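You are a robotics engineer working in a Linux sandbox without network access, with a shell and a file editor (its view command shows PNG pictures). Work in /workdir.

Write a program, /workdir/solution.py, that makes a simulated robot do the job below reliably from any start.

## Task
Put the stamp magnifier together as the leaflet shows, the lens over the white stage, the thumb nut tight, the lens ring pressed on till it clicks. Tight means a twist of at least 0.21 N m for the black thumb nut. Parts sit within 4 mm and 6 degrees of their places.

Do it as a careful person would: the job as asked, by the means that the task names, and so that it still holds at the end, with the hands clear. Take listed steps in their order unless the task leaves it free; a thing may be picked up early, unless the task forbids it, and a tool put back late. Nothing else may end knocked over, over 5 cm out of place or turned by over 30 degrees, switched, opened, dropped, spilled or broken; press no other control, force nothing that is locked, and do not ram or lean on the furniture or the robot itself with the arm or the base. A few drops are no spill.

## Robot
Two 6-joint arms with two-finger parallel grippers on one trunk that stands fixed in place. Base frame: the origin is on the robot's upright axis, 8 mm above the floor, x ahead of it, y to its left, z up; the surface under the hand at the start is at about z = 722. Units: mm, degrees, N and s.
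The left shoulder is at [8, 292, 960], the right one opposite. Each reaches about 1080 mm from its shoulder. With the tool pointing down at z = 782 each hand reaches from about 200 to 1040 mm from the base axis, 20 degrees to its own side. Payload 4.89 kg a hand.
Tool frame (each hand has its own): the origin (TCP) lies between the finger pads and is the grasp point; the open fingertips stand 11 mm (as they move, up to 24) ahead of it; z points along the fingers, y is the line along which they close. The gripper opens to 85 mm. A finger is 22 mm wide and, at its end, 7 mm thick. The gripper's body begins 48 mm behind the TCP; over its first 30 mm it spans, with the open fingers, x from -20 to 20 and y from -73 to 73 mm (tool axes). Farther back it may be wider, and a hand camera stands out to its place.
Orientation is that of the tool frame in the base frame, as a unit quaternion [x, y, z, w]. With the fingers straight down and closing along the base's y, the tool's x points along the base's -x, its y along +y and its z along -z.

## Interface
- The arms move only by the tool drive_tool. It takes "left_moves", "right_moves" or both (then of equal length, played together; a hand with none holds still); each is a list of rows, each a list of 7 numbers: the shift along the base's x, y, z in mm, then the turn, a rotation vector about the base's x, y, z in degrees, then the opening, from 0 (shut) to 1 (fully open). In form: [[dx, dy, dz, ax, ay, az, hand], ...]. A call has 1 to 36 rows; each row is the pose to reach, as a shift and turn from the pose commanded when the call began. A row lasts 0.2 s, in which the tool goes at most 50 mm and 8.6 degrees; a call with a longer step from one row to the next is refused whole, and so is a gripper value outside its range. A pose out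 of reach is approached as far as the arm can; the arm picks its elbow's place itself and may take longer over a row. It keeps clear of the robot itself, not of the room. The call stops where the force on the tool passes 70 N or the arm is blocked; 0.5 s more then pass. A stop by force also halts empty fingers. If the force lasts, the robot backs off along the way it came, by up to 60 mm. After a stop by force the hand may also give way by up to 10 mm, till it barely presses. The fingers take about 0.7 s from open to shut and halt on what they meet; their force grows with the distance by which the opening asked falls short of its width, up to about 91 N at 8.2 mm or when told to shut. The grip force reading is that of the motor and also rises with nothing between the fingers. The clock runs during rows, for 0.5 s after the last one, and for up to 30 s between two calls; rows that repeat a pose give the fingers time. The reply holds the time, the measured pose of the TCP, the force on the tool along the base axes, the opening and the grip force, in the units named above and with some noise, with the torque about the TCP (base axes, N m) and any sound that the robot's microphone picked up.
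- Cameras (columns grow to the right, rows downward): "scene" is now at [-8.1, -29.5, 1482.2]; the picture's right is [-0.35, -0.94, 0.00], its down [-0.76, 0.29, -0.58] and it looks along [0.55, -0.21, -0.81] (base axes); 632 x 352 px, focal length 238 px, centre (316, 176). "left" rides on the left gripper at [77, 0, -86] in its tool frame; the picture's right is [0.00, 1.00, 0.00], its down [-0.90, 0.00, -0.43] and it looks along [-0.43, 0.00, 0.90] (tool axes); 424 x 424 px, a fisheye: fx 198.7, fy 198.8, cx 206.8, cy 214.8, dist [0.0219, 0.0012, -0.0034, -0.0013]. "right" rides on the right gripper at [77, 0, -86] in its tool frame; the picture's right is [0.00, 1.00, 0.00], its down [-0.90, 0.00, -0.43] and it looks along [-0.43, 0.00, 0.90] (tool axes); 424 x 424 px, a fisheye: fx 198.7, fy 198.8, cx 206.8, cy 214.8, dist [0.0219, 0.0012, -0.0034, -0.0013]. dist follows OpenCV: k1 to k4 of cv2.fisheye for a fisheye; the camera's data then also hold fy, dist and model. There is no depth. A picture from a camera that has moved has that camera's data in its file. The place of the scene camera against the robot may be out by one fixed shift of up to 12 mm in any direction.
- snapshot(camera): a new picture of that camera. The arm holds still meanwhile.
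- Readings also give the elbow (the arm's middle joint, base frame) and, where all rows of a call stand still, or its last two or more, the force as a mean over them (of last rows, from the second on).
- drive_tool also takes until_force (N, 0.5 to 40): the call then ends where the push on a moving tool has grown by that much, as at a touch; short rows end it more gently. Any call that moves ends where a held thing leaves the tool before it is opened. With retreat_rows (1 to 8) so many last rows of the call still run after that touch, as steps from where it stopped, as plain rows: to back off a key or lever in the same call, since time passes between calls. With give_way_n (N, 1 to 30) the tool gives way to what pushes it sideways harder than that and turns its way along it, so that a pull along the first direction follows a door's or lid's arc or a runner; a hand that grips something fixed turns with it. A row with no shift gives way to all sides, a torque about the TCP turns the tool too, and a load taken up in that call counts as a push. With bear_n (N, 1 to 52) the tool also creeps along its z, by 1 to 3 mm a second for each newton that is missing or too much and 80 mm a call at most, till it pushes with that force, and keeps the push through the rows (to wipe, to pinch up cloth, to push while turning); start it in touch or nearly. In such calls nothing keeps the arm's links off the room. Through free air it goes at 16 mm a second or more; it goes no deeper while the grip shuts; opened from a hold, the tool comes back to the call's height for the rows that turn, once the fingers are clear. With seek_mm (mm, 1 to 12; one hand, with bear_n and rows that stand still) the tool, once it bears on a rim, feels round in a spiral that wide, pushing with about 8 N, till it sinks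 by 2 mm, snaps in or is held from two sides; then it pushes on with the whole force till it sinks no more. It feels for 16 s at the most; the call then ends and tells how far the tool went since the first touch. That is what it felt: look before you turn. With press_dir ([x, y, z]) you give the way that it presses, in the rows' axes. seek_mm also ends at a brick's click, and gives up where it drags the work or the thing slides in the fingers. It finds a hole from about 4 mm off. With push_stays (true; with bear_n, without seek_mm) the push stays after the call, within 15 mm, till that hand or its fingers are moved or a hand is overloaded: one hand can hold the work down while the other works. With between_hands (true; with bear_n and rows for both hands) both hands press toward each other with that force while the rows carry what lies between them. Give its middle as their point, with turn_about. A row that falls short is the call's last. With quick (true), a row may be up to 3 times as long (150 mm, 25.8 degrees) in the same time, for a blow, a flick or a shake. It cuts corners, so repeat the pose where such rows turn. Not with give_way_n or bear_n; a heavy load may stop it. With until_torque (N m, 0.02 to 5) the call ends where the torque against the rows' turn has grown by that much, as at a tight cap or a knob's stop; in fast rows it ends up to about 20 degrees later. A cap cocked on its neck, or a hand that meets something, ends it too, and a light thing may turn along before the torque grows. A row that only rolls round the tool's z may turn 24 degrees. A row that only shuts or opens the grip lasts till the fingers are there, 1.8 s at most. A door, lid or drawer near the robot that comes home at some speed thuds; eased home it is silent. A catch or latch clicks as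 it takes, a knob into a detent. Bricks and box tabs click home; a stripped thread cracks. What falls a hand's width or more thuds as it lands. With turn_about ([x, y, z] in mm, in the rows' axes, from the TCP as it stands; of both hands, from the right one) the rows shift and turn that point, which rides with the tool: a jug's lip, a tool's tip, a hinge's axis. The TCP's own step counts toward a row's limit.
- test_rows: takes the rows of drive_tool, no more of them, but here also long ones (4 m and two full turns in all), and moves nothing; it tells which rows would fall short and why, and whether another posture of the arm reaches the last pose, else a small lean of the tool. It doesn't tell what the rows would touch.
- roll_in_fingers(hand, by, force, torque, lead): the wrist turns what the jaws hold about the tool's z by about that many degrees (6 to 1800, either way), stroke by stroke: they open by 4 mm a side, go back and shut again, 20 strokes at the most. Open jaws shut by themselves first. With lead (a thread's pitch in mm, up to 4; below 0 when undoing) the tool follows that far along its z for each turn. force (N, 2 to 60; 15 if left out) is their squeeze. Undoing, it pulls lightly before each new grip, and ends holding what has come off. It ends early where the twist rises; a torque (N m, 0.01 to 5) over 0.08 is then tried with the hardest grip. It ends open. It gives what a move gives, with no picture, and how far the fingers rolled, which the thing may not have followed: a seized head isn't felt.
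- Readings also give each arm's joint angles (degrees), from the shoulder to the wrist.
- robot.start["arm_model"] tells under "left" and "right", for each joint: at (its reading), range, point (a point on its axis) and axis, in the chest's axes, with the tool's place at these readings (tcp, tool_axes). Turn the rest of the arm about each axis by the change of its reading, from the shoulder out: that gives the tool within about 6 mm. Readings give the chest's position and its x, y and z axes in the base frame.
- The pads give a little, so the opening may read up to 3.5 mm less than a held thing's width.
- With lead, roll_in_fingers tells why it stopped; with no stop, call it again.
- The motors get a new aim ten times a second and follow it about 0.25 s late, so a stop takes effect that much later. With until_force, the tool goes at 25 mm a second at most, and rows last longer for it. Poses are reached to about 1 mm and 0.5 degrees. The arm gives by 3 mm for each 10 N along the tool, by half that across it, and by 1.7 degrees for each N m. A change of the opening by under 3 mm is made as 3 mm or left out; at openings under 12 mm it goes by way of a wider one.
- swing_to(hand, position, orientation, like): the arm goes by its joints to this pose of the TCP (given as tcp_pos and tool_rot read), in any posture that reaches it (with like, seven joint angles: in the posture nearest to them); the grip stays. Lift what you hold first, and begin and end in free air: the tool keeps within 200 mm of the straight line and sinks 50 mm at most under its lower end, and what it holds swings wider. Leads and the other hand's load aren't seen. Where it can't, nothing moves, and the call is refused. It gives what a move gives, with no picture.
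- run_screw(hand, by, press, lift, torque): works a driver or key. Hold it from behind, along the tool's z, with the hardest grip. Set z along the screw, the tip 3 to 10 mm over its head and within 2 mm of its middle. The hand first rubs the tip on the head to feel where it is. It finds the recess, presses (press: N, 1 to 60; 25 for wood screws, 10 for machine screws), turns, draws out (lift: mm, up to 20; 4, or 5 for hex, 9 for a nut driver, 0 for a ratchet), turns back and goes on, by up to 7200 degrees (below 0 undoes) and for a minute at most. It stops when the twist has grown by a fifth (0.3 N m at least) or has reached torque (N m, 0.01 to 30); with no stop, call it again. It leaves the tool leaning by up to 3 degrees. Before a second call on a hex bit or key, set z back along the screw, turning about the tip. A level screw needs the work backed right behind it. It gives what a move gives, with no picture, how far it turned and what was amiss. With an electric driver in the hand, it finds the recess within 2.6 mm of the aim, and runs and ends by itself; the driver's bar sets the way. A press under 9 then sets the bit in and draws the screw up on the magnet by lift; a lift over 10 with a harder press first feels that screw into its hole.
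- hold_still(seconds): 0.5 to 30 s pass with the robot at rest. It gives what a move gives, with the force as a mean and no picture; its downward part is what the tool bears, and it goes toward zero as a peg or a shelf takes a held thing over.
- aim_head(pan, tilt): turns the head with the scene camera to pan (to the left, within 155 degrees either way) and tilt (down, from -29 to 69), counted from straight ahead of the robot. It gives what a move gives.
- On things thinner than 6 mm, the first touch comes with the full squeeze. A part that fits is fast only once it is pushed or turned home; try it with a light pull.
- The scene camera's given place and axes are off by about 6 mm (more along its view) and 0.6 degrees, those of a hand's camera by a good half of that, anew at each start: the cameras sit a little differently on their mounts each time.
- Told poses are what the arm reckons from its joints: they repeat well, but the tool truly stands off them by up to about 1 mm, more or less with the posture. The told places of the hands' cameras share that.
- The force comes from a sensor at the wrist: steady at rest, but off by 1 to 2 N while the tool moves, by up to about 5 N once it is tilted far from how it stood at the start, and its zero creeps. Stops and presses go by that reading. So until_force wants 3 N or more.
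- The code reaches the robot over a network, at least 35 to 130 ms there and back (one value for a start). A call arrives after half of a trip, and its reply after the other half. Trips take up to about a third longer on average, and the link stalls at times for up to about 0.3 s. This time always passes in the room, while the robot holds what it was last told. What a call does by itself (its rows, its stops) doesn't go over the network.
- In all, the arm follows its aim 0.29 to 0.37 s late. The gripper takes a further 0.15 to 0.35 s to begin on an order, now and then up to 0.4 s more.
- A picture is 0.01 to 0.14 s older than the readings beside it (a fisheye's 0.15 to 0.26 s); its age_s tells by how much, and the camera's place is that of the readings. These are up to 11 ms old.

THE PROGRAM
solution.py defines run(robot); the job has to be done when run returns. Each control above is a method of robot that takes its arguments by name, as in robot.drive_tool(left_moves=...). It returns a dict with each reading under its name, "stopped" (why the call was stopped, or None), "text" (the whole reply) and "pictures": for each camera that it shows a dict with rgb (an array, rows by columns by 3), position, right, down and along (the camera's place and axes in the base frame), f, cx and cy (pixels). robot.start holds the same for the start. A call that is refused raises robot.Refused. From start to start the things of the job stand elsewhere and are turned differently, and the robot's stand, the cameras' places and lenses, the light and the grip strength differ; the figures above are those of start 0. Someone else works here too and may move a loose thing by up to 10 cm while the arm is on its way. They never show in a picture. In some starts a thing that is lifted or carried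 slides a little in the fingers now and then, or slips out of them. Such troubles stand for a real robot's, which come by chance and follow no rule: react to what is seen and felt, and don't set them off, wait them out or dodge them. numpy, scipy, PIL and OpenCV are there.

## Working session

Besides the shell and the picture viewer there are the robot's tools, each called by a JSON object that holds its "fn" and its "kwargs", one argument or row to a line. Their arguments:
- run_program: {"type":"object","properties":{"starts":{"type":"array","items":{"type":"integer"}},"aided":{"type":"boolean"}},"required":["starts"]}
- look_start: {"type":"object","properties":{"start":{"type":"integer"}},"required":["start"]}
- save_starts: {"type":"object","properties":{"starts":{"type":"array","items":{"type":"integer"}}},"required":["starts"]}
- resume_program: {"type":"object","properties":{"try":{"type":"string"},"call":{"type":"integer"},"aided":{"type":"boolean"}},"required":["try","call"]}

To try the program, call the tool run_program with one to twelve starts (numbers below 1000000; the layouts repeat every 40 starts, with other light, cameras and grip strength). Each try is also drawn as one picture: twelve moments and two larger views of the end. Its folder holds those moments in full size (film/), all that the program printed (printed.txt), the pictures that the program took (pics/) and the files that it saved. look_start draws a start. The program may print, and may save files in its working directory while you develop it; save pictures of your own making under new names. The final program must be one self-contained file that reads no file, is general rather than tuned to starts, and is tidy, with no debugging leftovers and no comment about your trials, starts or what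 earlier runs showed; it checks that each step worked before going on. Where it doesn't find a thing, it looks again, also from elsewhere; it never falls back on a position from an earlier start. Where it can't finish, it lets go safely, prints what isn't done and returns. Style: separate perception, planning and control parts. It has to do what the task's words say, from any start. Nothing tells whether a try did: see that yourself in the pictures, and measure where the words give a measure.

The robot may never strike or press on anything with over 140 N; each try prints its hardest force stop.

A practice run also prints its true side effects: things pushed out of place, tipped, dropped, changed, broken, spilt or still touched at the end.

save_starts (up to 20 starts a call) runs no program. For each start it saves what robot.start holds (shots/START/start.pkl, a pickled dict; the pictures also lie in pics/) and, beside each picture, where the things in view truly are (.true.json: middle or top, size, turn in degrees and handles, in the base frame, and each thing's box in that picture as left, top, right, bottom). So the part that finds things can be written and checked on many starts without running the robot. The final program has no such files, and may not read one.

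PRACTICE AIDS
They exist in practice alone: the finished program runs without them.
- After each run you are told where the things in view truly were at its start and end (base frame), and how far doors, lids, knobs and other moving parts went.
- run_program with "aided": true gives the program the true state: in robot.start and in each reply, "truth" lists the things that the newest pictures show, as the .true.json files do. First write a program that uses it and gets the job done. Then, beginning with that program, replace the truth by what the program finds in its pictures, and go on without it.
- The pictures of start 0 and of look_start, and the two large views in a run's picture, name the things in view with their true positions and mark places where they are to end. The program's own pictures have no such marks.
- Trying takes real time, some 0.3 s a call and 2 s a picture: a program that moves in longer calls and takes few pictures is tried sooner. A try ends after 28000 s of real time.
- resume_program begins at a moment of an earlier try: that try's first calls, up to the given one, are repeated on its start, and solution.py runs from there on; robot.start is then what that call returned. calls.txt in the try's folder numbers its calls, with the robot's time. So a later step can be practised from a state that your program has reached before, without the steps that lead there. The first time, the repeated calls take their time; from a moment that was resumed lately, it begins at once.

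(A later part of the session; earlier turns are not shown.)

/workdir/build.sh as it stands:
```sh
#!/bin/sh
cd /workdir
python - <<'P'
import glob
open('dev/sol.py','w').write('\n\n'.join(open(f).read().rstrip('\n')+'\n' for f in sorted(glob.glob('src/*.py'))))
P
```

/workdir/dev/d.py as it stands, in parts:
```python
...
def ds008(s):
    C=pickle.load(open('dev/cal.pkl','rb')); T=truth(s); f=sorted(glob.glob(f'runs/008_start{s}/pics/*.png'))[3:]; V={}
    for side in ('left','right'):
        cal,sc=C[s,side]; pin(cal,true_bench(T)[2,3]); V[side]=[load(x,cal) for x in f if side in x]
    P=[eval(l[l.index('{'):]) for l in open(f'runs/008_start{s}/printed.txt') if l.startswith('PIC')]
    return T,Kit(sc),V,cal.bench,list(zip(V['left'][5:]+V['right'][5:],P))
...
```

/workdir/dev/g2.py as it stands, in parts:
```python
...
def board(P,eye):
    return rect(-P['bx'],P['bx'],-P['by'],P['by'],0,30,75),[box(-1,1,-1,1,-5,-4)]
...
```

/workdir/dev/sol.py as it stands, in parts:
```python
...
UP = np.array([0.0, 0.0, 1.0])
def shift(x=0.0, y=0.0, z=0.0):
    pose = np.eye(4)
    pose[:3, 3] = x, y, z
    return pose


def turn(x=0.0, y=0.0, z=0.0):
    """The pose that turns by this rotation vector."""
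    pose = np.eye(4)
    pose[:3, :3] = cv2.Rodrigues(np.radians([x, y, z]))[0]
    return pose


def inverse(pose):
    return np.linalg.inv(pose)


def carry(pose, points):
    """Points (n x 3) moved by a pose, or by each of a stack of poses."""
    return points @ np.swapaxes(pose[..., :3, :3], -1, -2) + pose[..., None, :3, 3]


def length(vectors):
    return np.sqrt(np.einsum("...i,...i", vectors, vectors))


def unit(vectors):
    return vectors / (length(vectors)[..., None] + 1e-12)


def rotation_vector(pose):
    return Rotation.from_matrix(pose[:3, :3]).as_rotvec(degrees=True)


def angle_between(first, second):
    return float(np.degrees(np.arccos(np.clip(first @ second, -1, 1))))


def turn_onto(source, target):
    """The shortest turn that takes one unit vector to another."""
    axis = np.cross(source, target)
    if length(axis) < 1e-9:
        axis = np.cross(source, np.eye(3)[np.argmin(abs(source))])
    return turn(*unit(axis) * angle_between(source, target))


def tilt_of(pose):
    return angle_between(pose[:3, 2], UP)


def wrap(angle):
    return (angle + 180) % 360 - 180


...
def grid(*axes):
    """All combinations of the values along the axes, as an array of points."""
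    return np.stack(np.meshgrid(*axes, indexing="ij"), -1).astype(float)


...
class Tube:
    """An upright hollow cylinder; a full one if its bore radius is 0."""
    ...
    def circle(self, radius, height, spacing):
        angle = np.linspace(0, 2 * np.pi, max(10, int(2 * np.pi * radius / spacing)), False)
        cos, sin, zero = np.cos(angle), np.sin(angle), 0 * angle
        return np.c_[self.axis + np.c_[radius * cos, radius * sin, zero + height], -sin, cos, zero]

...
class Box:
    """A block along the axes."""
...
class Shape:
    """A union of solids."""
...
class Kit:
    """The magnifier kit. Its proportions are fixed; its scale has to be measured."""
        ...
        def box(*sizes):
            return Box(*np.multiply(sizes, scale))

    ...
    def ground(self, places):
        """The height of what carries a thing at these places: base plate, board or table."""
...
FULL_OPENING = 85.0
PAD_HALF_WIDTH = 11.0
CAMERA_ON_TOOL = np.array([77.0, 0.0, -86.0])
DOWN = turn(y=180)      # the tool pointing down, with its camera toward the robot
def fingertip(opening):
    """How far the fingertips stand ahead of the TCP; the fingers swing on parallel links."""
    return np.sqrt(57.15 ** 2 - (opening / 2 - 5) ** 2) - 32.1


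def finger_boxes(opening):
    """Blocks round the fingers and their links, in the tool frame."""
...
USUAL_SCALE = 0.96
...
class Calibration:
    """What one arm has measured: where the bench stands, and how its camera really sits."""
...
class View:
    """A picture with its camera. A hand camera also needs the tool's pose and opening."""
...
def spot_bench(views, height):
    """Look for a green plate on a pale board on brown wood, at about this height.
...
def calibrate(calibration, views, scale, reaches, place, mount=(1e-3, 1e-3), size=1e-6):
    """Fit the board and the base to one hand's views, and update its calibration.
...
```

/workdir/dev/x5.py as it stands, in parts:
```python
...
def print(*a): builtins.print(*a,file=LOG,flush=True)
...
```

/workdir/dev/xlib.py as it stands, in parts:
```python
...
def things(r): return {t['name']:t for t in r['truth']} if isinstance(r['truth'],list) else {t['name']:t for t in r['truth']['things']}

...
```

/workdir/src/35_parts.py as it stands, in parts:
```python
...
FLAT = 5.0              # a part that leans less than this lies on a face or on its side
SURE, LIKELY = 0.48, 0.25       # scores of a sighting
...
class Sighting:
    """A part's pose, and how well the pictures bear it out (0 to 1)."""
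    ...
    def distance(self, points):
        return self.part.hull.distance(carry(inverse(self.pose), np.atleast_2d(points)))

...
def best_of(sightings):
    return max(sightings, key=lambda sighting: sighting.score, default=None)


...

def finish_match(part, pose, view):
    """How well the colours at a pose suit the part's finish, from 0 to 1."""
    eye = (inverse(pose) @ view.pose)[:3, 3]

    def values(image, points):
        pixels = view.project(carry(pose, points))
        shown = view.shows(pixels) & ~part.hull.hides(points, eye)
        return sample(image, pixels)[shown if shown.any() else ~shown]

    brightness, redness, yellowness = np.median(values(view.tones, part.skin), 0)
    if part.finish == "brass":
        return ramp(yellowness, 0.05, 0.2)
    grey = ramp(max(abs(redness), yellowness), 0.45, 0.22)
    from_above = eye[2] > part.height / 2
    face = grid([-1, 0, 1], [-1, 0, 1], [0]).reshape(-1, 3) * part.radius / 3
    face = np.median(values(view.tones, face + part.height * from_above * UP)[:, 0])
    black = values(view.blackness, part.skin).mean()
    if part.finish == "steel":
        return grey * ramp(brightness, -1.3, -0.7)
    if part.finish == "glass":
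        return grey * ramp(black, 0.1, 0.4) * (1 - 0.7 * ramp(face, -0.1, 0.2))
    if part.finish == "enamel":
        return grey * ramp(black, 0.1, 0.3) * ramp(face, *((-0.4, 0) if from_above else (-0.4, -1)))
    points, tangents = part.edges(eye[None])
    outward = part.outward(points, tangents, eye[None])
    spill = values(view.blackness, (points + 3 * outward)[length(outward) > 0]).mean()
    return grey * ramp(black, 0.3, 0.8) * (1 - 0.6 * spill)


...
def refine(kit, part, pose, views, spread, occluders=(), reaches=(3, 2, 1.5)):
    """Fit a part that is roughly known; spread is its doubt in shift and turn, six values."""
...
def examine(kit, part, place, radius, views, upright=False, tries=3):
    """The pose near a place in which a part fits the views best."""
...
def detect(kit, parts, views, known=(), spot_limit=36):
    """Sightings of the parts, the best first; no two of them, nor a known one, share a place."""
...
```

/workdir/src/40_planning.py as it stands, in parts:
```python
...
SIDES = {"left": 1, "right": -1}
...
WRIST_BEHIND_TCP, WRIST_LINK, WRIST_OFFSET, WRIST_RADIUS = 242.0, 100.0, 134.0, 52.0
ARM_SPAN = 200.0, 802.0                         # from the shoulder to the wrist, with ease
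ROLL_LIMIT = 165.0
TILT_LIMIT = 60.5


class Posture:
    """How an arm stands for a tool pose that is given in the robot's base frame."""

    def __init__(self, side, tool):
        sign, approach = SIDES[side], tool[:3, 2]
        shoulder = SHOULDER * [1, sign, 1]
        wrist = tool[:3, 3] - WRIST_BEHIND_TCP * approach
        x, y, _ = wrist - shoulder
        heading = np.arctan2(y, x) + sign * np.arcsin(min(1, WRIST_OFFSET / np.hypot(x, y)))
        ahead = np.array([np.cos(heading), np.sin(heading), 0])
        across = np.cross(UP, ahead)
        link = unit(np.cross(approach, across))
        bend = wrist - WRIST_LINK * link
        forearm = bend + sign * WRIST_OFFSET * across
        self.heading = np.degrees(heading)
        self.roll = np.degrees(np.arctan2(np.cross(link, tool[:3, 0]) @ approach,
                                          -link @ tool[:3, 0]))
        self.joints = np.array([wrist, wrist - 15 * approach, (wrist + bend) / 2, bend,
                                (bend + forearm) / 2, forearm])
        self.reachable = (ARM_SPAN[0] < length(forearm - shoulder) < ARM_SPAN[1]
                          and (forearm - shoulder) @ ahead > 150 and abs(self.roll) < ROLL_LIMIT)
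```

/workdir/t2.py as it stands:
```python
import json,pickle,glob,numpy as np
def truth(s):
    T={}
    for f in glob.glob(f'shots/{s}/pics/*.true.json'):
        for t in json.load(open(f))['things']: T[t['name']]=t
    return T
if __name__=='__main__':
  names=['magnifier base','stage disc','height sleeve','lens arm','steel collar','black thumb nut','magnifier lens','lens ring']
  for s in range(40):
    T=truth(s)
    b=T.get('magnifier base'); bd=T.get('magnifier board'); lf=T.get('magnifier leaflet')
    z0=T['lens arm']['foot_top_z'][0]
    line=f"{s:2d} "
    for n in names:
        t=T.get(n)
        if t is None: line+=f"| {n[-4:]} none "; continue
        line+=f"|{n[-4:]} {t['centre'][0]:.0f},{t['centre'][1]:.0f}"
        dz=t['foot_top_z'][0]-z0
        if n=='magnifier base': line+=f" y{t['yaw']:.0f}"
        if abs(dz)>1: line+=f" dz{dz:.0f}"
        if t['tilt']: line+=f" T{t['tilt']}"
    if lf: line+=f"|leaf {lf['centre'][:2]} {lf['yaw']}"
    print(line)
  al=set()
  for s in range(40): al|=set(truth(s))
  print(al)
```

```bash
cd /workdir && python - <<'E'
s=open('src/40_planning.py').read()
s=s.replace('''                          and (forearm - shoulder) @ ahead > 150 and abs(self.roll) < ROLL_LIMIT)
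''','''                          and self.joints[:, 0].min() > TRUNK_FRONT and abs(self.roll) < ROLL_LIMIT)
''').replace('''ROLL_LIMIT = 165.0
TILT_LIMIT = 60.5
''','''TRUNK_FRONT = 255.0                             # the wrist stays ahead of this
ROLL_LIMIT, TILT_LIMIT = 165.0, 58.0
STAND_OFF = 25.0                                # from a grasp back to where its approach begins
''')
s+='''

@functools.lru_cache(maxsize=None)
def hand_skin(opening):
    """Points on the fingers, the gripper's body and the camera, in the tool frame."""
    x, _, z = CAMERA_ON_TOOL
    bulk = Tube(0, 45, -WRIST_BEHIND_TCP, -70), Box(35, x + 17, -18, 18, z - 20, z + 16)
    return np.vstack([box.skin(4 if box.high[2] > 5 else 9) for box in finger_boxes(opening)]
                     + [solid.skin(14) for solid in bulk])


def tool_pose(position, yaw=0.0):
    return shift(*position) @ turn(z=yaw) @ DOWN


def tool_tilt(tool):
    return angle_between(tool[:3, 2], -UP)


def shortfall(clearance, wanted):
    return max(0.0, wanted - clearance)


@dataclass
class Grasp:
    """How a hand takes a part."""
    side: str
    tool: np.ndarray    # the tool's pose when the fingers close
    held: np.ndarray    # the part's pose in the tool frame
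    width: float        # of the part between the pads
    opening: float      # of the fingers on their way in
    cost: float = 0.0


class Planner:
    """Chooses poses and routes that the arms can reach and that keep clear of things."""

    # Things stand behind and beside the board, and a shelf hangs over its far edge.
    CLUTTER = Shape(Box(185, 900, -900, 900, -20, 25), Box(200, 900, -900, 900, -20, 115),
                    Box(230, 900, -900, 900, -20, 270), Box(175, 900, -900, 900, 510, 900),
                    Box(-90, 900, 480, 900, -20, 170), Box(-90, 900, -900, -480, -20, 170))

    def __init__(self, kit, calibrations):
        self.kit, self.calibrations = kit, calibrations
        self.things = {}        # where each part is, as far as that is known

    @staticmethod
    def rest_pose(side):
        return tool_pose((-30, 400 * SIDES[side], 205))

    def posture(self, side, tool):
        return Posture(side, self.calibrations[side].bench @ tool)

    def reaches(self, side, tool, rise=0.0):
        return all(self.posture(side, shift(z=z) @ tool).reachable for z in {0.0, rise})

    def room(self, points, without=None):
        """The distance of each point to the table, the bench and the parts."""
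        return np.min([points[:, 2] - self.kit.table_height, self.kit.bench.distance(points),
                       *[thing.distance(points) for part, thing in self.things.items()
                         if part is not without]], 0)

    def clearances(self, side, tool, opening, without=None):
        """How far the hand and the wrist are from known things, and how far from the clutter."""
        skin, joints = carry(tool, hand_skin(round(opening))), self.posture(side, tool).joints
        points = np.vstack([skin, joints])
        radii = np.r_[np.zeros(len(skin)), np.full(len(joints), WRIST_RADIUS)]
        x, y, z = self.rest_pose(side)[:3, 3]
        other_hand = Tube(0, 120, z - 30, 900, x, -y).distance(points)
        return ((np.minimum(self.room(points, without), other_hand) - radii).min(),
                (self.CLUTTER.distance(points) - radii).min())

    def side_cost(self, side, place):
        """Each hand prefers its own half of the board."""
        return max(0.0, 20 - SIDES[side] * place[1]) / 30

    def glide(self, side, start, end, shares):
        """Poses between two tool poses; the wrist rolls the way that avoids its stop."""
        ends = []
        for tool in (start, end):
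            lean = turn_onto(-UP, tool[:3, 2])
            posture = self.posture(side, tool)
            about = posture.heading + posture.roll
            yaw = about + wrap(rotation_vector(inverse(lean) @ tool @ DOWN)[2] - about)
            ends.append(np.r_[tool[:3, 3], rotation_vector(lean), yaw])
        blends = [ends[0] + share * (ends[1] - ends[0]) for share in shares]
        return [shift(*b[:3]) @ turn(*b[3:6]) @ turn(z=b[6]) @ DOWN for b in blends]

    def route(self, side, start, goal, opening, part=None, held=None):
        """Waypoints to a goal: up as far as needed, across and down."""
        def clearance(tool):
            known, clutter = self.clearances(side, tool, opening, part)
            if part:
                known = min(known, self.room(carry(tool @ held, part.skin), part).min())
            return min(known, clutter + 15)

        wanted = min(15, clearance(start), clearance(goal)) - 1
        far = length((goal - start)[:2, 3]) > 70
        best = -np.inf, None
        for height in np.arange(105 if far else min(start[2, 3], goal[2, 3], 200), 211, 15):
            ends = [shift(z=max(0, height - tool[2, 3])) @ tool for tool in (start, goal)]
            least = min(map(clearance, self.glide(side, *ends, np.linspace(0, 1, 25))))
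            if least > best[0] + 1:
                best = least, [*ends, goal]
            if least >= wanted:
                break
        return best[1]

    def viewpoints(self, place, height, tools, spread=90):
        """A hand and two poses from which its camera sees a place from different sides."""
        plans = []
        for side, tool in tools.items():
            heading = self.posture(side, tool_pose(place)).heading
            options = {}
            for yaw in range(-135, 136, 45):
                for rise, lean in itertools.product(range(0, 121, 20), (0, 12, 24, 36)):
                    pose = (shift(*place) @ turn(z=heading) @ turn(y=-lean) @ turn(z=-heading)
                            @ tool_pose((0, 0, height + rise), yaw))
                    if self.reaches(side, pose, 30):
                        known, clutter = self.clearances(side, pose, FULL_OPENING)
                        if known > 14 and clutter > 0:
                            options[yaw] = pose, rise / 20 + lean / 12
                            break
            now = rotation_vector(tool @ DOWN)[2]
            for first, second in itertools.permutations(options, 2):
                if abs(first - second) == spread:
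                    cost = (options[first][1] + options[second][1] + self.side_cost(side, place)
                            + abs(first - now) / 200 + abs(second) / 150)
                    plans.append((cost, side, [options[first][0], options[second][0]]))
        if not plans:
            raise Setback("no camera can be brought over that place")
        return min(plans, key=lambda plan: plan[0])[1:]

    def fitting_pose(self, side, part, held, opening):
        """The tool pose that puts a held part in its place, or None if there is none."""
        options = []
        for yaw in range(0, 360, 15) if part.round else [0]:
            tool = part.home @ turn(z=yaw) @ inverse(held)
            if self.reaches(side, tool, part.entry + 25):
                skin = carry(tool, hand_skin(round(opening)))
                clearance = self.room(skin[skin[:, 2] > skin[:, 2].min() + 4], part).min()
                roll = abs(self.posture(side, tool).roll)
                aside = abs(rotation_vector(tool @ DOWN)[2] + 45)
                options.append((shortfall(clearance, 4) + aside / 300
                                + max(0, roll - (30 if part is self.kit.nut else 120)) / 30, tool))
        return min(options, key=lambda option: option[0])[1] if options else None

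    def judge(self, side, sighting, tool, width):
        """A grasp with its cost, or None if the hand can't get there."""
        before = tool @ shift(z=-STAND_OFF)
        if not (self.reaches(side, tool, 40) and self.reaches(side, before)):
            return None
        for spare in (16, 11, 6):
            opening = min(width + spare, FULL_OPENING)
            known, clutter = self.clearances(side, tool, opening, sighting.part)
            if known > 0.9 and clutter > -15:
                wider = self.clearances(side, shift(z=3) @ tool, opening, sighting.part)[0]
                if self.clearances(side, before, opening, sighting.part)[0] > 1:
                    cost = ((16 - spare) / 3 + shortfall(wider, 4) + shortfall(clutter, 15) / 4
                            + self.side_cost(side, tool[:3, 3]))
                    return Grasp(side, tool, inverse(tool) @ sighting.pose, width, opening, cost)
        return None

    def upright_grips(self, part):
        """The width and the tool poses, in the part's frame, with which it can be fitted."""
        if part.round:
            width, y, yaws = 2 * part.body.radius, 0, range(0, 360, 15)
        else:
            width, y, yaws = 2 * part.body.high[0], part.body.high[1] - 18, (-90, 90)
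        return width, [tool_pose((0, y, part.cover + fingertip(width)), yaw) for yaw in yaws]

    def fitting_hands(self, part):
        width, grips = self.upright_grips(part)
        return [side for side in SIDES
                if self.fitting_pose(side, part, inverse(grips[0]), width) is not None]

    def direct_grasp(self, sighting, tools):
        """The best grasp from which a part can go straight to its place, or None."""
        part, grasps = sighting.part, []
        if tilt_of(sighting.pose) > FLAT:
            return None
        width, grips = self.upright_grips(part)
        for side, grip in itertools.product(tools, grips):
            grasp = self.judge(side, sighting, sighting.pose @ grip, width)
            if grasp:
                grasp.cost += abs(self.posture(side, grasp.tool).roll
                                  - self.posture(side, tools[side]).roll) / 200
                grasps.append(grasp)
        return next((grasp for grasp in sorted(grasps, key=lambda grasp: grasp.cost) if
                     self.fitting_pose(grasp.side, part, grasp.held, width) is not None), None)

    def pinches(self, sighting):
        """Ways to pinch a part as it lies: the point between the pads, their line, the width."""
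        part, pose, body = sighting.part, sighting.pose, sighting.part.body
        if not part.round:
            point = carry(pose, np.array([[0, body.high[1] - 18, body.high[2] / 2]]))[0]
            return [(point, pose[:3, axis], (body.high - body.low)[axis]) for axis in (0, 2)]
        inset = min(14, (body.top - body.bottom) / 2)
        points = carry(pose, np.outer(np.unique([body.bottom + inset, body.top - inset]), UP))
        axis = pose[:3, 2]
        if abs(axis[2]) > np.cos(np.radians(FLAT)):
            lines = [(pose @ turn(z=yaw))[:3, 0] for yaw in range(0, 180, 20)]
        else:
            lines = [turn(*axis * roll)[:3, :3] @ unit(np.cross(axis, UP)) for roll in (0, -25, 25)]
        pinches = [(point, line, 2 * body.radius) for point in points for line in lines]
        if abs(axis[2]) < 0.5:
            pinches.append((sighting.centre, axis, part.height))
        return pinches

    def landings(self, part, pose):
        """Turns that bring a part to rest on a face or its side, with the cost of what is left."""
        axis = pose[:3, 2]
        turns = [(0, turn_onto(axis, UP)), (0 if part.reversible else 60, turn_onto(axis, -UP))]
        return turns

    def regrasps(self, sighting):
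        """Grasps of a part as it lies, each with a turn in which it can be put down from there."""
        part, options = sighting.part, []
        skin, axis = carry(sighting.pose, part.skin), sighting.pose[:3, 2]
        for (point, line, width), flip in itertools.product(self.pinches(sighting), (1, -1)):
            closing = flip * line
            approach = unit(closing * closing[2] - UP)
            frame = shift(*point)
            frame[:3, :3] = np.c_[np.cross(closing, approach), closing, approach]
            level = unit(np.cross(closing, UP)) if abs(closing @ axis) < 0.9 else closing * [1, 1, 0]
            targets = [(0, UP), (0 if part.reversible else 60, -UP)]
            if part.round:
                targets += [(30, unit(level)), (30, -unit(level))]
            hand = hand_skin(round(width + 6))
            for (left_to_do, target), pitch in itertools.product(targets, range(-56, 57, 7)):
                tool, righting = frame @ turn(y=pitch), turn_onto(axis, target)
                tilts = tool_tilt(tool), tool_tilt(righting @ tool)
                if max(tilts) > TILT_LIMIT:
                    continue
                over_floor = carry(tool, hand)[:, 2].min() - skin[:, 2].min()
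                drop = 1 + carry(righting, skin)[:, 2].min() - carry(righting @ tool, hand)[:, 2].min()
                # The pinched point lies this far behind the tips, and this far off the pads' middle.
                depth, off = grid(np.arange(2, 15), np.arange(-9, 10)).reshape(-1, 2).T
                moves = np.c_[off, 0 * off, depth - fingertip(width)]
                drops = np.maximum(0, drop - moves @ (righting @ tool)[2, :3])
                costs = 24 / np.minimum(depth, PAD_HALF_WIDTH - abs(off)) + 2 * drops
                costs[(over_floor + moves @ tool[2, :3] < 1.3) | (drops > 4)] = np.inf
                if np.isfinite(costs.min()):
                    cost = left_to_do + costs.min() + sum(tilts) / 30 + 10 * abs(closing[2])
                    options.append((cost, tool @ shift(*moves[costs.argmin()]), width, righting))
        grasps = []
        for cost, tool, width, righting in sorted(options, key=lambda option: option[0]):
            if sighting.distance(carry(tool, hand_skin(round(width + 6)))).min() > 1:
                for grasp in filter(None, (self.judge(side, sighting, tool, width) for side in SIDES)):
                    grasp.cost += cost
                    grasps.append((grasp, righting @ sighting.pose))
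            if len(grasps) > 120:
                break
        return sorted(grasps, key=lambda option: option[0].cost)

    def free_places(self, near, without=None, needed=45):
        """Flat places with room round them, each with a cost, the best first."""
        places = grid(np.arange(-180, 121, 20), np.arange(-260, 261, 20), [0]).reshape(-1, 3)
        places[:, 2] = self.kit.ground(places)
        ring = Tube(0, needed, 0, 1).circle(needed, 0, 20)[:, :3]
        flat = np.all(self.kit.ground(places[:, None] + ring) == places[:, 2:], 1)
        raised = places * [1, 1, 0] + 8 * UP
        room = np.min([solid.distance(raised) for solid in self.kit.bench.solids[1:]]
                      + [thing.distance(raised) for part, thing in self.things.items()
                         if part is not without], 0)
        costs = (length(places - near) / 150 + np.maximum(0, 90 - room) / 15
                 + 4 * (places[:, 2] < 0) + np.maximum(0, places[:, 0] - 40) / 40)
        return [(costs[index], places[index]) for index in np.argsort(costs)
                if flat[index] and room[index] > needed]

    def set_down(self, part, grasp, attitude):
        """The best tool pose for putting a held part down in this attitude, with its cost."""
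        skin = carry(attitude, part.skin)
        centred = shift(*-skin[:, :2].mean(0), -skin[:, 2].min()) @ attitude
        upright = tilt_of(attitude) < FLAT or part.reversible and tilt_of(attitude) > 180 - FLAT
        hands = self.fitting_hands(part) if upright else [grasp.side]
        roll = self.posture(grasp.side, grasp.tool).roll
        best = np.inf, None
        for place_cost, place in self.free_places(grasp.tool[:3, 3], part, 45 if part.round else 62):
            if place_cost + 1 > best[0]:
                break
            if not any(self.reaches(side, tool_pose(place + [15, 0, 40]), 70) for side in hands):
                continue
            for yaw in range(0, 360, 30):
                pose = shift(*place) @ turn(z=yaw) @ centred
                tool = pose @ inverse(grasp.held)
                lowest = carry(tool, hand_skin(round(grasp.width)))[:, 2].min()
                poses = [shift(z=max(0, place[2] + 1 - lowest)) @ tool]
                if abs(pose[2, 2]) < 0.5:       # it will be taken again from the side of its top
                    bearing = np.degrees(np.arctan2(pose[1, 2], pose[0, 2]))
                    poses.append(shift(*place) @ turn(z=bearing) @ turn(y=52) @ tool_pose((-12, 0, 28)))
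                if not all(self.reaches(grasp.side, each, 40) for each in poses):
                    continue
                cost = place_cost + abs(self.posture(grasp.side, tool).roll - roll) / 120
                for each in poses if cost < best[0] else []:
                    known, clutter = self.clearances(grasp.side, shift(z=10) @ each, grasp.width + 16, part)
                    touching = self.clearances(grasp.side, each, grasp.width + 16, part)[0] < 0
                    cost += shortfall(known, 10) + shortfall(clutter, 20) / 2 + (np.inf if touching else 0)
                if cost < best[0]:
                    best = cost, poses[0]
        return best

    def restaging(self, sighting):
        """A grasp and a tool pose for putting a part down where it can be taken better."""
        plans = []
        for grasp, attitude in self.regrasps(sighting)[:40]:
            cost, tool = self.set_down(sighting.part, grasp, attitude)
            if tool is not None:
                plans.append((grasp.cost + cost, grasp, tool))
            if len(plans) == 4:
                break
        if not plans:
            raise Setback(f"no grasp reaches the {sighting.part.name} where it lies")
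        return min(plans, key=lambda plan: plan[0])[1:]
'''
a=s.index('    def landings'); b=s.index('    def regrasps'); s=s[:a]+s[b:]
s=s.replace('''class Posture:''','''class Setback(Exception):
    """A step went wrong in such a way that it may be tried again."""


class Posture:''')
open('src/40_planning.py','w').write(s)
E
cat > src/50_control.py <<'E'
# ==================================================================================================
# Control
# ==================================================================================================

MAX_ROWS = 36
TOUCH = 5.0             # N at which a feeling move stops


class Hand:
    """One arm with its gripper and camera; poses are in the bench frame."""

    def __init__(self, robot, side, planner):
        self.robot, self.side, self.planner = robot, side, planner
        self.calibration = planner.calibrations[side]
        self.reply = robot.start
        self.asked = self.opening
        self.part = self.grasp = None       # what it holds, and how

    def reading(self, name):
        return np.array(self.reply[f"{self.side}_{name}"], float)

    @property
    def opening(self):
        return float(self.reading("opening"))

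    @property
    def told_pose(self):
        pose = shift(*self.reading("tcp_pos"))
        pose[:3, :3] = Rotation.from_quat(self.reading("tool_rot")).as_matrix()
        return pose

    @property
    def pose(self):
        return inverse(self.calibration.bench) @ self.told_pose

    def heard(self, *sounds):
        return any(line.startswith("heard") and sound in line
                   for line in self.reply["text"].splitlines() for sound in sounds)

    def look(self):
        self.reply = self.robot.snapshot(camera=self.side)
        return View(self.reply["pictures"][self.side], self.calibration, self.told_pose,
                    self.opening)

    def drive(self, steps, **options):
        """Send shifts and turns in the robot's base frame. Returns why it stopped, or None."""
        rows = [[*map(float, step), float(np.clip(self.asked / FULL_OPENING, 0, 1))]
                for step in steps]
        self.reply = self.robot.drive_tool(**{f"{self.side}_moves": rows}, **options)
        stopped = self.reply["stopped"]
        if self.grasp and (self.opening < self.grasp.width - 4 or "left the tool" in str(stopped)):
            self.reply = self.robot.hold_still(seconds=0.5)
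            if self.opening < self.asked + 1.5:
                name, self.part, self.grasp = self.part.name, None, None
                raise Setback(f"the {name} slipped out of the fingers")
        return stopped

    def path(self, waypoints, pace):
        """A pose for each row along the waypoints, at most pace mm apart, with gentle ends."""
        poses = []
        for start, end in itertools.pairwise([self.pose, *waypoints]):
            fine = self.planner.glide(self.side, start, end, np.linspace(0, 1, 13))
            swing = 12 * max(length(rotation_vector(inverse(a) @ b))
                             for a, b in itertools.pairwise(fine))
            rows = max(length((end - start)[:3, 3]) / pace, swing / 8)
            if rows > 0.02 or end is waypoints[-1]:
                speeds = np.ones(int(rows) + 1)
                if pace > 10 and rows > 0.3:
                    speeds = np.r_[0.5, speeds[1:], 0.5]
                poses += self.planner.glide(self.side, start, end, speeds.cumsum() / speeds.sum())
        return poses

    def follow(self, waypoints, pace, **options):
        """Move through the waypoints. Returns why it stopped early, or None."""
        poses = [self.calibration.bench @ pose for pose in self.path(waypoints, pace)]
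        poses.append(poses[-1])
        origin = self.told_pose
        while poses:
            steps = []
            for pose in poses[:MAX_ROWS]:
                steps.append(np.r_[(pose - origin)[:3, 3], rotation_vector(pose @ inverse(origin))])
                if length(steps[-1][3:]) > 165:
                    break
            stopped = self.drive(steps, **options)
            origin, poses = poses[len(steps) - 1], poses[len(steps):]
            if stopped or length((self.told_pose - origin)[:3, 3]) > (25 if poses else 8):
                return stopped or "the arm fell short"
        return None

    def move(self, *waypoints, pace=45.0):
        """Move through free air."""
        stopped = self.follow(waypoints, pace)
        if stopped:
            raise Setback(f"the {self.side} hand didn't get where it should: {stopped}")

    def travel(self, goal):
        """Go to a pose, round whatever is in the way."""
        self.move(*self.planner.route(self.side, self.pose, goal, max(self.asked, self.opening),
                                      self.part, self.grasp and self.grasp.held),
                  pace=35.0 if self.grasp else 45.0)

    def settle(self, goal):
        """Take out what is left of the way to a pose close by."""
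        for _ in range(3):
            error = inverse(self.pose) @ goal
            if length(error[:2, 3]) < 0.3 and abs(error[2, 3]) < 0.6 and length(rotation_vector(error)) < 0.4:
                break
            self.move(goal, pace=15.0)

    def feel(self, goal, pace=3.0, force=TOUCH):
        """Move straight toward a pose till something is touched. Returns whether it was."""
        return bool(self.follow([goal], pace, until_force=force))

    def rise(self, height):
        self.move(shift(z=height) @ self.pose, pace=15.0)

    def set_opening(self, opening):
        self.asked = min(opening, FULL_OPENING)
        self.drive(np.zeros((2, 6)))

    def close_on(self, part, grasp, squeeze):
        self.set_opening(grasp.width - squeeze)
        if not -3.5 < self.opening - grasp.width < 2.5 or self.reading("grip_force") < 5:
            found = self.opening
            self.set_opening(grasp.opening)
            raise Setback(f"the fingers closed to {found:.0f} mm, which is not the {part.name}")
        self.part, self.grasp = part, grasp

    def let_go(self, spare=14.0):
        self.part = self.grasp = None
        self.set_opening(self.opening + spare)

    def seek(self):
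        """Bear on a rim and feel round for the opening under the held part."""
        self.drive(np.zeros((2, 6)), bear_n=8, seek_mm=5)

    def push(self, depth):
        """Command the tool down from where it was last told to be. Returns the force on it."""
        steps = int(abs(depth) / 4) + 1
        self.drive([[0, 0, -depth * min(1, (row + 1) / steps), 0, 0, 0] for row in range(steps + 2)])
        return self.reading("force")[2]

    def screw(self, angle, torque, lead):
        """Turn what is between the fingers on its thread. Returns whether the torque was met."""
        self.part = self.grasp = None
        self.reply = self.robot.roll_in_fingers(hand=self.side, by=angle, force=20, torque=torque,
                                                lead=lead)
        self.asked = self.opening
        return "torque asked for" in str(self.reply["stopped"])
E
cat > src/60_job.py <<'E'
# ==================================================================================================
# The job
# ==================================================================================================

BOARD_HEIGHT_GUESS = 744.0      # over the robot's base; the search for the board begins here
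NUT_TORQUE, NUT_LEAD = 0.32, 1.25
NUT_RUN = 9.0                   # the thread takes the nut within this of its seat
RING_FORCE = 63.0
ATTEMPTS = 8                    # at each step


class Job:
    def __init__(self, robot):
        self.robot = robot
        self.planner = Planner(Kit(USUAL_SCALE),
                               {side: Calibration(np.eye(4), np.eye(4)) for side in SIDES})
        self.hands = {side: Hand(robot, side, self.planner) for side in SIDES}
        self.things = self.planner.things
        self.fitted = []

    @property
    def kit(self):
        return self.planner.kit

    @property
    def loose(self):
        return [part for part in self.kit.parts if part not in self.fitted]

    @property
    def assembly(self):
        return [(part, part.home) for part in self.fitted]

    def use(self, side):
        """The hand of this side, once the other is out of its way."""
        for hand in self.hands.values():
            if hand.side != side:
                self.park(hand)
        return self.hands[side]

    def park(self, hand):
        rest = self.planner.rest_pose(hand.side)
        if length((hand.pose - rest)[:3, 3]) > 25:
            hand.travel(rest)

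    # ---- Finding things --------------------------------------------------------------------------

    def find_bench(self):
        """Get a first idea of where the board lies."""
        unknown = Calibration(np.eye(4), np.eye(4))
        pictures = self.robot.start["pictures"]
        views = [View(pictures["scene"], unknown)]
        views += [View(pictures[side], unknown, hand.told_pose) for side, hand in self.hands.items()]
        bench = spot_bench(views, BOARD_HEIGHT_GUESS)
        for hand in self.hands.values():
            hand.calibration.bench = bench

    def views_from(self, hand, stations):
        """Pictures from those of the stations (x, y to the hand's side, z, yaw) that it reaches."""
        sign, views = SIDES[hand.side], []
        hand.asked = FULL_OPENING
        for x, y, z, yaw in stations:
            poses = (tool_pose((x - back, sign * y, z), sign * yaw) for back in range(0, 121, 20))
            pose = next((pose for pose in poses if self.planner.reaches(hand.side, pose, 10)), None)
            if pose is not None:
                hand.travel(pose)
                views.append(hand.look())
        return views

    def survey(self):
        """Measure the bench and the cameras' mounts, find the parts and touch the board."""
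        views, scales = [], []
        for side in SIDES:
            hand = self.use(side)
            own = self.views_from(hand, [(85, 330, 185, 0), (-10, 250, 175, 0), (95, 150, 175, 0)])
            scale, _ = calibrate(hand.calibration, own, USUAL_SCALE, (16, 12, 8, 5), (10, 10, 2),
                                 size=0.03)
            own += self.views_from(hand, [(0, 0, 150, -90), (60, 0, 150, 0), (0, 0, 150, 90)])
            scale, _ = calibrate(hand.calibration, own, scale, (12, 8, 5), (5, 5, 1), (2, 0.1), 0.02)
            scale, met = calibrate(hand.calibration, own, scale, (5, 4, 3, 2, 1.5), (5, 5, 1),
                                   (3, 0.4), 0.02)
            if met < 0.35:
                raise Setback("the board and the base aren't where they seemed to be")
            views += own
            scales.append(scale)
        self.planner.kit = Kit(np.mean(scales))
        self.note(detect(self.kit, self.loose, views))
        for side in reversed(SIDES):
            self.touch_board(self.use(side))

    def touch_board(self, hand):
        """Find the board's height under the fingertips, which the pictures alone leave open."""
        places = self.planner.free_places(np.array([0, 130 * SIDES[hand.side], 0]), needed=35)
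        tools = (tool_pose(place + fingertip(25) * UP) for _, place in places)
        tool = next(tool for tool in tools if self.planner.reaches(hand.side, tool, 60)
                    and self.planner.clearances(hand.side, shift(z=12) @ tool, 25)[0] > 11)
        hand.asked = 25
        hand.travel(shift(z=18) @ tool)
        if not hand.feel(shift(z=-14) @ tool):
            raise Setback("the fingers don't meet the board")
        hand.rise(2.5)
        hand.feel(shift(z=-6) @ hand.pose, pace=0.7)
        error = hand.pose[2, 3] - tool[2, 3]
        view = hand.look()
        hand.calibration.bench = shift(z=error) @ hand.calibration.bench
        hand.calibration.mount = inverse(view.told) @ shift(z=error) @ view.told @ hand.calibration.mount
        hand.rise(20)

    def note(self, sightings):
        """Keep the best sighting of each part, unless a far better one is known."""
        for part in self.loose:
            new = best_of(sighting for sighting in sightings if sighting.part is part)
            if new and (part not in self.things or new.score > 0.8 * self.things[part].score):
                self.things[part] = new

    def look_at(self, place, height, sides=SIDES):
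        """Two pictures of a place from different directions, and the hand that took them."""
        side, poses = self.planner.viewpoints(place, height,
                                              {side: self.hands[side].pose for side in sides})
        hand, views = self.use(side), []
        hand.asked = FULL_OPENING
        for pose in poses:
            hand.travel(pose)
            views.append(hand.look())
        return hand, views

    def search(self, part, near):
        """Candidates for a missing part: first round a place, then all over the work area."""
        def candidates(views):
            known = [self.things[other] for other in self.fitted]
            found = detect(self.kit, self.loose, views, known)
            self.note([sighting for sighting in found if sighting.part is not part])
            return [sighting for sighting in found if sighting.part is part]

        if near is not None:
            yield from candidates(self.look_at(near * [1, 1, 0], 150)[1])[:2]
        stations = [(85, 330, 170, 0), (-70, 330, 170, 0), (-90, 140, 170, 0), (0, 170, 170, 0),
                    (95, 170, 170, 0), (70, 30, 170, 0)]
        yield from candidates([view for side in SIDES
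                               for view in self.views_from(self.use(side), stations)])[:4]

    def inspect(self, guess, sides=SIDES):
        """Look closely where a part should be. Returns a sighting or None, the hand, the views."""
        part = guess.part
        self.things[part] = guess
        hand, views = self.look_at(guess.centre, 45, sides)
        found = best_of([examine(self.kit, other, guess.centre, 14, views, other is not part, 4)
                         for other in self.loose])
        if found.part is not part or found.score < LIKELY:
            del self.things[part]
            return None, hand, views
        self.things[part] = found = levelled(self.kit, found)
        return found, hand, views

    def locate(self, part):
        """Find a part, wherever it has got to."""
        guess = self.things.get(part)
        candidates = self.search(part, guess.centre if guess else None)
        for candidate in itertools.chain([guess] if guess and guess.score else [], candidates):
            found, hand, views = self.inspect(candidate)
            if found:
                return found, hand, views
        raise Setback(f"the {part.name} is nowhere to be seen")

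    # ---- Handling the parts ----------------------------------------------------------------------

    def pick(self, sighting, grasp):
        """Take a part, if a last picture shows it still there."""
        part, hand = sighting.part, self.use(grasp.side)
        hand.asked = max(grasp.opening, min(hand.asked, grasp.width + 30))
        before = grasp.tool @ shift(z=-STAND_OFF)
        hand.travel(before)
        last = refine(self.kit, part, sighting.pose, [hand.look()], [2, 2, 0.2, 0.2, 0.2, 1])
        if last.score < 0.5 * sighting.score or length(last.centre - sighting.centre) > 3.5:
            raise Setback(f"the {part.name} is no longer where it was seen")
        hand.asked = grasp.opening
        hand.move(before)
        hand.feel(grasp.tool, pace=5.0, force=7.0)
        if length((hand.pose - grasp.tool)[:3, 3]) > 2:
            raise Setback(f"the fingers met something on their way to the {part.name}")
        hand.settle(grasp.tool)
        hand.close_on(part, grasp, 9 if part is self.kit.arm else 7)
        held = inverse(hand.pose) @ sighting.pose
        grasp.held[[0, 2], 3] = held[[0, 2], 3]
        hand.rise(15)
        return hand

    def put_down(self, hand, tool):
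        part, held = hand.part, hand.grasp.held
        hand.travel(shift(z=14) @ tool)
        hand.feel(shift(z=-3) @ tool)
        self.things[part] = Sighting(part, hand.pose @ held, LIKELY)
        hand.let_go()
        hand.move(hand.pose @ shift(z=-STAND_OFF), pace=15.0)

    def fetch(self, part):
        """Get a part into a hand the right way up, putting it down in between where needed."""
        for _ in range(5):
            sighting, hand, _ = self.locate(part)
            tools = {side: each.pose for side, each in self.hands.items()}
            grasp = (self.planner.direct_grasp(sighting, {hand.side: hand.pose})
                     or self.planner.direct_grasp(sighting, tools))
            if grasp:
                return self.pick(sighting, grasp)
            grasp, tool = self.planner.restaging(sighting)
            self.put_down(self.pick(sighting, grasp), tool)
        raise Setback(f"the {part.name} doesn't come to lie the right way up")

    def insert(self, hand):
        """Lower the held part into its place, feeling for the opening if it lands on a rim."""
        part, grasp = hand.part, hand.grasp
        goal = self.planner.fitting_pose(hand.side, part, grasp.held, grasp.width + 14)
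        hand.travel(shift(z=part.entry + 14) @ goal)
        view = hand.look()
        self.check_hold(hand, view)
        slack = NUT_RUN if part is self.kit.nut else 2.5
        for _ in range(2):
            hand.settle(shift(z=part.entry + 4) @ goal)
            for _ in range(3):
                hand.feel(shift(z=goal[2, 3] - hand.pose[2, 3] - 3) @ hand.pose, pace=4.0)
                gap = hand.pose[2, 3] - goal[2, 3]
                if gap < slack:
                    return
                hand.seek()
                if hand.pose[2, 3] - goal[2, 3] < slack:
                    return
                if hand.pose[2, 3] - goal[2, 3] > gap - 2:
                    break
            hand.rise(goal[2, 3] + part.entry + 4 - hand.pose[2, 3])
        raise Setback(f"the {part.name} doesn't go into its place")

    def check_hold(self, hand, view):
        pass

    def tighten(self, hand):
        """Run the nut down and see that it stands the torque without turning further."""
        nut = self.kit.nut
        seated = nut.home[2, 3] + nut.cover + fingertip(2 * nut.radius)
        held = 0
        for _ in range(8):
            held = held + 1 if hand.screw(60 if held else 1800, NUT_TORQUE, NUT_LEAD) else 0
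            gap = hand.pose[2, 3] - seated
            if held == 2 or gap < -3.5:
                break
        if held < 2 or abs(gap) > 3.5:
            raise Setback("the thumb nut doesn't come tight on the collar")

    def press(self, hand):
        """Press the ring with both fingertips till it clicks."""
        ring = self.kit.ring
        opening = 2 * ring.solids[1].bore
        tools = [ring.home @ tool_pose((0, 0, ring.height + fingertip(opening)), yaw)
                 for yaw in (-90, -60, -30, 0)]
        tool = next(tool for tool in tools if self.planner.reaches(hand.side, tool, 10))
        hand.asked = opening
        hand.travel(shift(z=8) @ tool)
        hand.settle(shift(z=8) @ tool)
        if not hand.feel(shift(z=-4) @ tool, pace=2.0):
            raise Setback("the fingers don't meet the lens ring")
        zero, force, depth, clicked = hand.reading("force")[2], 0.0, 0.0, False
        while not clicked and force < RING_FORCE - 3 and depth < 30:
            step = min(0.22 * (RING_FORCE - force), 6.0)
            force, depth = hand.push(step) - zero, depth + step
            clicked = hand.heard("snap", "click")
            if hand.reply["stopped"]:
                break
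        hand.push(-depth - 5)
        hand.set_opening(FULL_OPENING)
        if not clicked:
            raise Setback("the lens ring doesn't click")

    def sits(self, part, hand):
        """Lift the open hand off a part and see whether that is in its place."""
        self.things[part] = Sighting(part, part.home, 1.0)
        hand.rise(45)
        found = refine(self.kit, part, part.home, [hand.look()], [1, 1, 0.5, 1, 1, 1],
                       self.assembly)
        return found.score > 0.2 and length(found.centre - part.centre(part.home)) < 3

    def fit(self, part):
        hand = self.fetch(part)
        self.insert(hand)
        if part is self.kit.nut:
            self.tighten(hand)
        else:
            hand.let_go()
        if not self.sits(part, hand):
            raise Setback(f"the {part.name} isn't seen in its place")
        if part is self.kit.ring:
            self.press(hand)
            self.sits(part, hand)
        self.fitted.append(part)

    def recover(self):
        """Get both hands empty and into free air."""
        for hand in self.hands.values():
            if self.planner.clearances(hand.side, hand.pose, hand.opening)[0] < 10:
                hand.follow([hand.pose @ shift(z=-STAND_OFF)], 15.0)
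            if hand.grasp:
                pose = hand.pose @ hand.grasp.held
                _, tool = self.planner.set_down(hand.part, hand.grasp, turn_onto(pose[:3, 2], UP) @ pose)
                self.put_down(hand, tool)

    def attempt(self, step, *arguments):
        for left in reversed(range(ATTEMPTS)):
            try:
                return step(*arguments)
            except (Setback, self.robot.Refused) as trouble:
                print(f"Setback: {trouble}")
                self.recover()
                if not left:
                    raise

    def run(self):
        try:
            self.find_bench()
            self.attempt(self.survey)
            for part in self.kit.parts:
                self.attempt(self.fit, part)
            print("The magnifier is assembled: the nut is tight and the ring has clicked.")
        except (Setback, self.robot.Refused) as trouble:
            print(f"Stopped: {trouble}. Not fitted: {', '.join(part.name for part in self.loose)}.")
        for hand in self.hands.values():
            self.park(hand)


def run(robot):
    Job(robot).run()
E
python - <<'E'
s=open('/workdir/src/35_parts.py').read()
s=s.replace('''def finish_match(''','''def levelled(kit, sighting):
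    """The sighting set exactly upright on its ground, if it nearly is."""
    part, pose, centre = sighting.part, sighting.pose, sighting.centre
    if tilt_of(pose) < (FLAT if part.round else 2.5):
        centre[2] = kit.ground(centre) + part.height / 2
        if abs(centre[2] - sighting.centre[2]) < 2.5:
            pose = turn_onto(pose[:3, 2], UP) @ pose
            pose = shift(*centre - part.centre(pose)) @ pose
    return Sighting(part, pose, sighting.score)


def finish_match(''')
open('/workdir/src/35_parts.py','w').write(s)
E
./build.sh; python -c "import sys; print(sys.version)"; python -c "
import sys; sys.path.insert(0,'dev'); import sol"
```

```text
3.13.15 (main, Aug  5 2026, 12:25:43) [GCC 15.3.0]
```

```bash
cd /workdir && df -h . | tail -1; cat > dev/t_plan.py <<'E'
from d import *
import os
for s in (34,25,39,15):
    T,K,V,B,CL=ds008(s); P=Planner(K,{k:V[k][0].calibration for k in V})
    for p in K.parts:
        cl=[x for x in CL if x[1]['name']==p.name]; vs=[x[0] for x in cl]; c=carry(inverse(vs[0].calibration.bench),np.array([cl[0][1]['centre']]))[0]
        P.things[p]=levelled(K,examine(K,p,c,35 if p is K.arm else 10,vs))
    tools={k:P.rest_pose(k) for k in SIDES}
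    for p in K.parts:
        for step in range(3):
            f=P.things[p]; t=time.time(); side,vp=P.viewpoints(f.centre,45,tools); t1=time.time(); g=P.direct_grasp(f,tools); t2=time.time()
            line=f'{s} {p.name[-4:]} {f.centre.round()} t{tilt_of(f.pose):.0f} look {side[0]} z{[round(v[2,3]) for v in vp]} {t1-t:.1f}s {t2-t1:.1f}s '
            if g:
                goal=P.fitting_pose(g.side,p,g.held,g.width+14); r=P.route(g.side,shift(z=15)@g.tool,shift(z=p.entry+14)@goal,g.width,p,g.held)
                print(line,g.side,f'cost {g.cost:.1f} yaw {rotation_vector(g.tool@DOWN)[2]:.0f}->{rotation_vector(goal@DOWN)[2]:.0f} z',[round(x[2,3]) for x in r],round(time.time()-t2,1)); break
            g,tool=P.restaging(f); new=tool@g.held
            print(line,g.side,f'RE cost {g.cost:.1f} w{g.width:.0f} op{g.opening:.0f} z',g.tool[:3,2],'held',p.centre(g.held).round(1),'->',tool[:3,2],p.centre(new).round(1),round(time.time()-t2,1))
            if p.reversible and new[2,2]<0: new=new@shift(*2*p.middle)@turn(x=180)
            new=shift(z=K.ground(p.centre(new))-carry(new,p.skin)[:,2].min())@new
            P.things[p]=Sighting(p,new,1)
        P.things[p]=Sighting(p,p.home,1)
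E
python dev/t_plan.py
```

```text
/dev/vda        252G  1.7G   80G   2% /
34 disc [-64. 290.   7.] t0 look l z[52, 52] 0.0s 0.1s  left cost 0.0 yaw -15->-45 z [105, 105, 61] 0.1
34 eeve [189. 228.  -3.] t90 look l z[93, 41] 0.2s 0.0s  left RE cost 39.8 w20 op36 z [ 0.24  0.01 -0.97] held [-9.8 -0.  21.3] -> [-0.11 -0.21 -0.97] [  40.  -180.    10.2] 17.1
34 eeve [  40. -180.   10.] t90 look r z[55, 55] 0.0s 0.0s  right RE cost 7.0 w20 op36 z [-0.27 -0.51 -0.82] held [ 7.6  0.  27. ] -> [-0.02  0.82 -0.57] [  40.  -180.    28.2] 11.8
34 eeve [  40. -180.   28.] t0 look r z[73, 73] 0.0s 0.2s  right cost 0.0 yaw 17->-45 z [180, 180, 177] 0.3
34  arm [ 25. 170.   9.] t0 look l z[54, 54] 0.0s 0.0s  left cost 0.3 yaw 36->-90 z [135, 144, 144] 0.1
34 llar [  69. -304.   -9.] t0 look r z[36, 36] 0.3s 0.3s  right cost 2.6 yaw 90->-45 z [105, 146, 146] 0.1
34  nut [  -2. -308.    0.] t90 look r z[45, 45] 0.3s 0.0s  right RE cost 13.5 w26 op42 z [-0.01  0.57 -0.82] held [-5.9  0.  21.8] -> [ 0.42 -0.7  -0.57] [   0.  -240.     7.1] 18.4
34  nut [   0. -240.    7.] t0 look r z[52, 52] 0.1s 0.2s  right cost 0.0 yaw 16->-0 z [135, 148, 148] 0.1
34 lens [112. -50.   7.] t0 look r z[52, 52] 0.0s 0.2s  right cost 0.0 yaw 30->-45 z [135, 135, 132] 0.2
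34 ring [112.  59.   8.] t0 look l z[53, 53] 0.1s 0.1s  left cost 0.0 yaw -45->-45 z [135, 135, 133] 0.2
25 disc [-92. 276.   3.] t22 look l z[48, 48] 0.1s 0.0s  left RE cost 4.7 w46 op62 z [ 0.24  0.01 -0.97] held [-2.  -0.  16.1] -> [-0.14 -0.   -0.99] [-20.  140.    8.3] 0.9
25 disc [-20. 140.   7.] t0 look l z[52, 52] 0.0s 0.2s  left cost 0.0 yaw -30->-45 z [105, 105, 62] 0.1
25 eeve [  2. 293.  29.] t0 look l z[74, 74] 0.2s 0.2s  left cost 0.0 yaw -15->-45 z [165, 181, 181] 0.3
25  arm [ 73. 205.  10.] t0 look l z[55, 55] 0.0s 0.0s  left cost 0.3 yaw -90->-90 z [150, 150, 147] 0.2
25 llar [  15. -192.    4.] t0 look r z[49, 49] 0.0s 0.2s  right cost 0.0 yaw 30->-45 z [150, 150, 149] 0.2
25  nut [ -89. -210.    0.] t90 look r z[45, 45] 0.0s 0.0s  right RE cost 32.7 w27 op43 z [ 0.  0. -1.] held [-2.4  0.  13.4] -> [-0.  0. -1.] [ -20.  -200.4   13.5] 27.2
25  nut [ -20. -200.   14.] t90 look r z[59, 59] 0.0s 0.0s  right RE cost 14.4 w27 op43 z [-0.    0.67 -0.74] held [-4.8  0.  22. ] -> [ 0.   -0.74 -0.67] [ -20.  -220.     7.3] 17.9
25  nut [ -20. -220.    7.] t0 look r z[52, 52] 0.0s 0.2s  right cost 0.0 yaw 15->0 z [135, 151, 151] 0.2
25 lens [ 145. -217.    7.] t0 look r z[48, 52] 0.0s 0.1s  right cost 1.2 yaw 15->-45 z [150, 150, 135] 0.2
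25 ring [137. -36.   8.] t0 look r z[52, 53] 0.0s 0.2s  right cost 0.1 yaw 15->-45 z [135, 136, 136] 0.1
39 disc [ -5. 251.   7.] t0 look l z[92, 52] 0.2s 0.2s  left cost 0.1 yaw 15->-45 z [105, 105, 62] 0.1
39 eeve [-50. 224.  29.] t0 look l z[74, 74] 0.1s 0.3s  left cost 0.0 yaw -15->-45 z [195, 195, 182] 0.3
39  arm [ 73. 206.  10.] t0 look l z[55, 55] 0.0s 0.0s  left cost 0.4 yaw -90->-90 z [150, 150, 148] 0.2
39 llar [  -4. -173.    4.] t0 look r z[49, 49] 0.0s 0.1s  right cost 0.0 yaw 15->-45 z [150, 150, 149] 0.2
39  nut [ -86. -200.    0.] t67 look r z[45, 45] 0.0s 0.0s  right RE cost 10.7 w27 op43 z [ 0.36 -0.01 -0.93] held [-6.8 -0.  20.1] -> [-0.72  0.03 -0.69] [ -20.  -160.     7.3] 16.8
39  nut [ -20. -160.    7.] t0 look r z[52, 52] 0.0s 0.2s  right cost 0.0 yaw 13->-15 z [150, 152, 152] 0.2
39 lens [  46. -243.    7.] t0 look r z[52, 52] 0.0s 0.1s  right cost 0.0 yaw 15->-45 z [165, 165, 136] 0.2
39 ring [ 132. -229.    8.] t0 look r z[53, 53] 0.1s 0.1s  right cost 0.0 yaw 15->-45 z [150, 150, 136] 0.2
15 disc [-32. 133.   7.] t0 look l z[52, 52] 0.0s 0.2s  left cost 0.0 yaw -30->-45 z [105, 105, 61] 0.1
15 eeve [ 96. 265.  28.] t0 look l z[73, 73] 0.1s 0.1s  left cost 0.0 yaw -15->-45 z [180, 180, 176] 0.3
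15  arm [132.  15.   9.] t0 look l z[54, 54] 0.0s 0.0s  left cost 2.2 yaw -73->90 z [150, 150, 144] 0.2
15 llar [ -64. -153.    4.] t0 look r z[49, 49] 0.0s 0.2s  right cost 0.0 yaw 30->-45 z [150, 150, 145] 0.2
15  nut [ -68. -326.   -6.] t180 look r z[39, 39] 0.2s 0.0s  right RE cost 68.0 w26 op42 z [ 0. -0. -1.] held [ 8.   0.  19.1] -> [-0. -0. -1.] [ -20. -140.    7.] 1.9
15  nut [ -20. -140.    7.] t180 look r z[52, 52] 0.0s 0.0s  right RE cost 55.4 w26 op42 z [-0.33  0.58 -0.74] held [-6.4 -0.  20.7] -> [ 0.37 -0.64 -0.67] [ -19.8 -240.4   16.5] 20.0
15  nut [ -20. -240.   13.] t90 look r z[58, 58] 0.1s 0.0s  right RE cost 14.7 w26 op42 z [-0.33  0.58 -0.74] held [-3.7 -0.  22. ] -> [ 0.37 -0.64 -0.67] [ -20. -240.    8.] 15.4
15 lens [118. 145.   7.] t0 look l z[52, 52] 0.0s 0.1s  left cost 0.0 yaw -15->-45 z [135, 135, 132] 0.2
15 ring [  48. -212.    8.] t0 look r z[53, 53] 0.0s 0.2s  right cost 0.0 yaw 15->-45 z [150, 150, 133] 0.2
```

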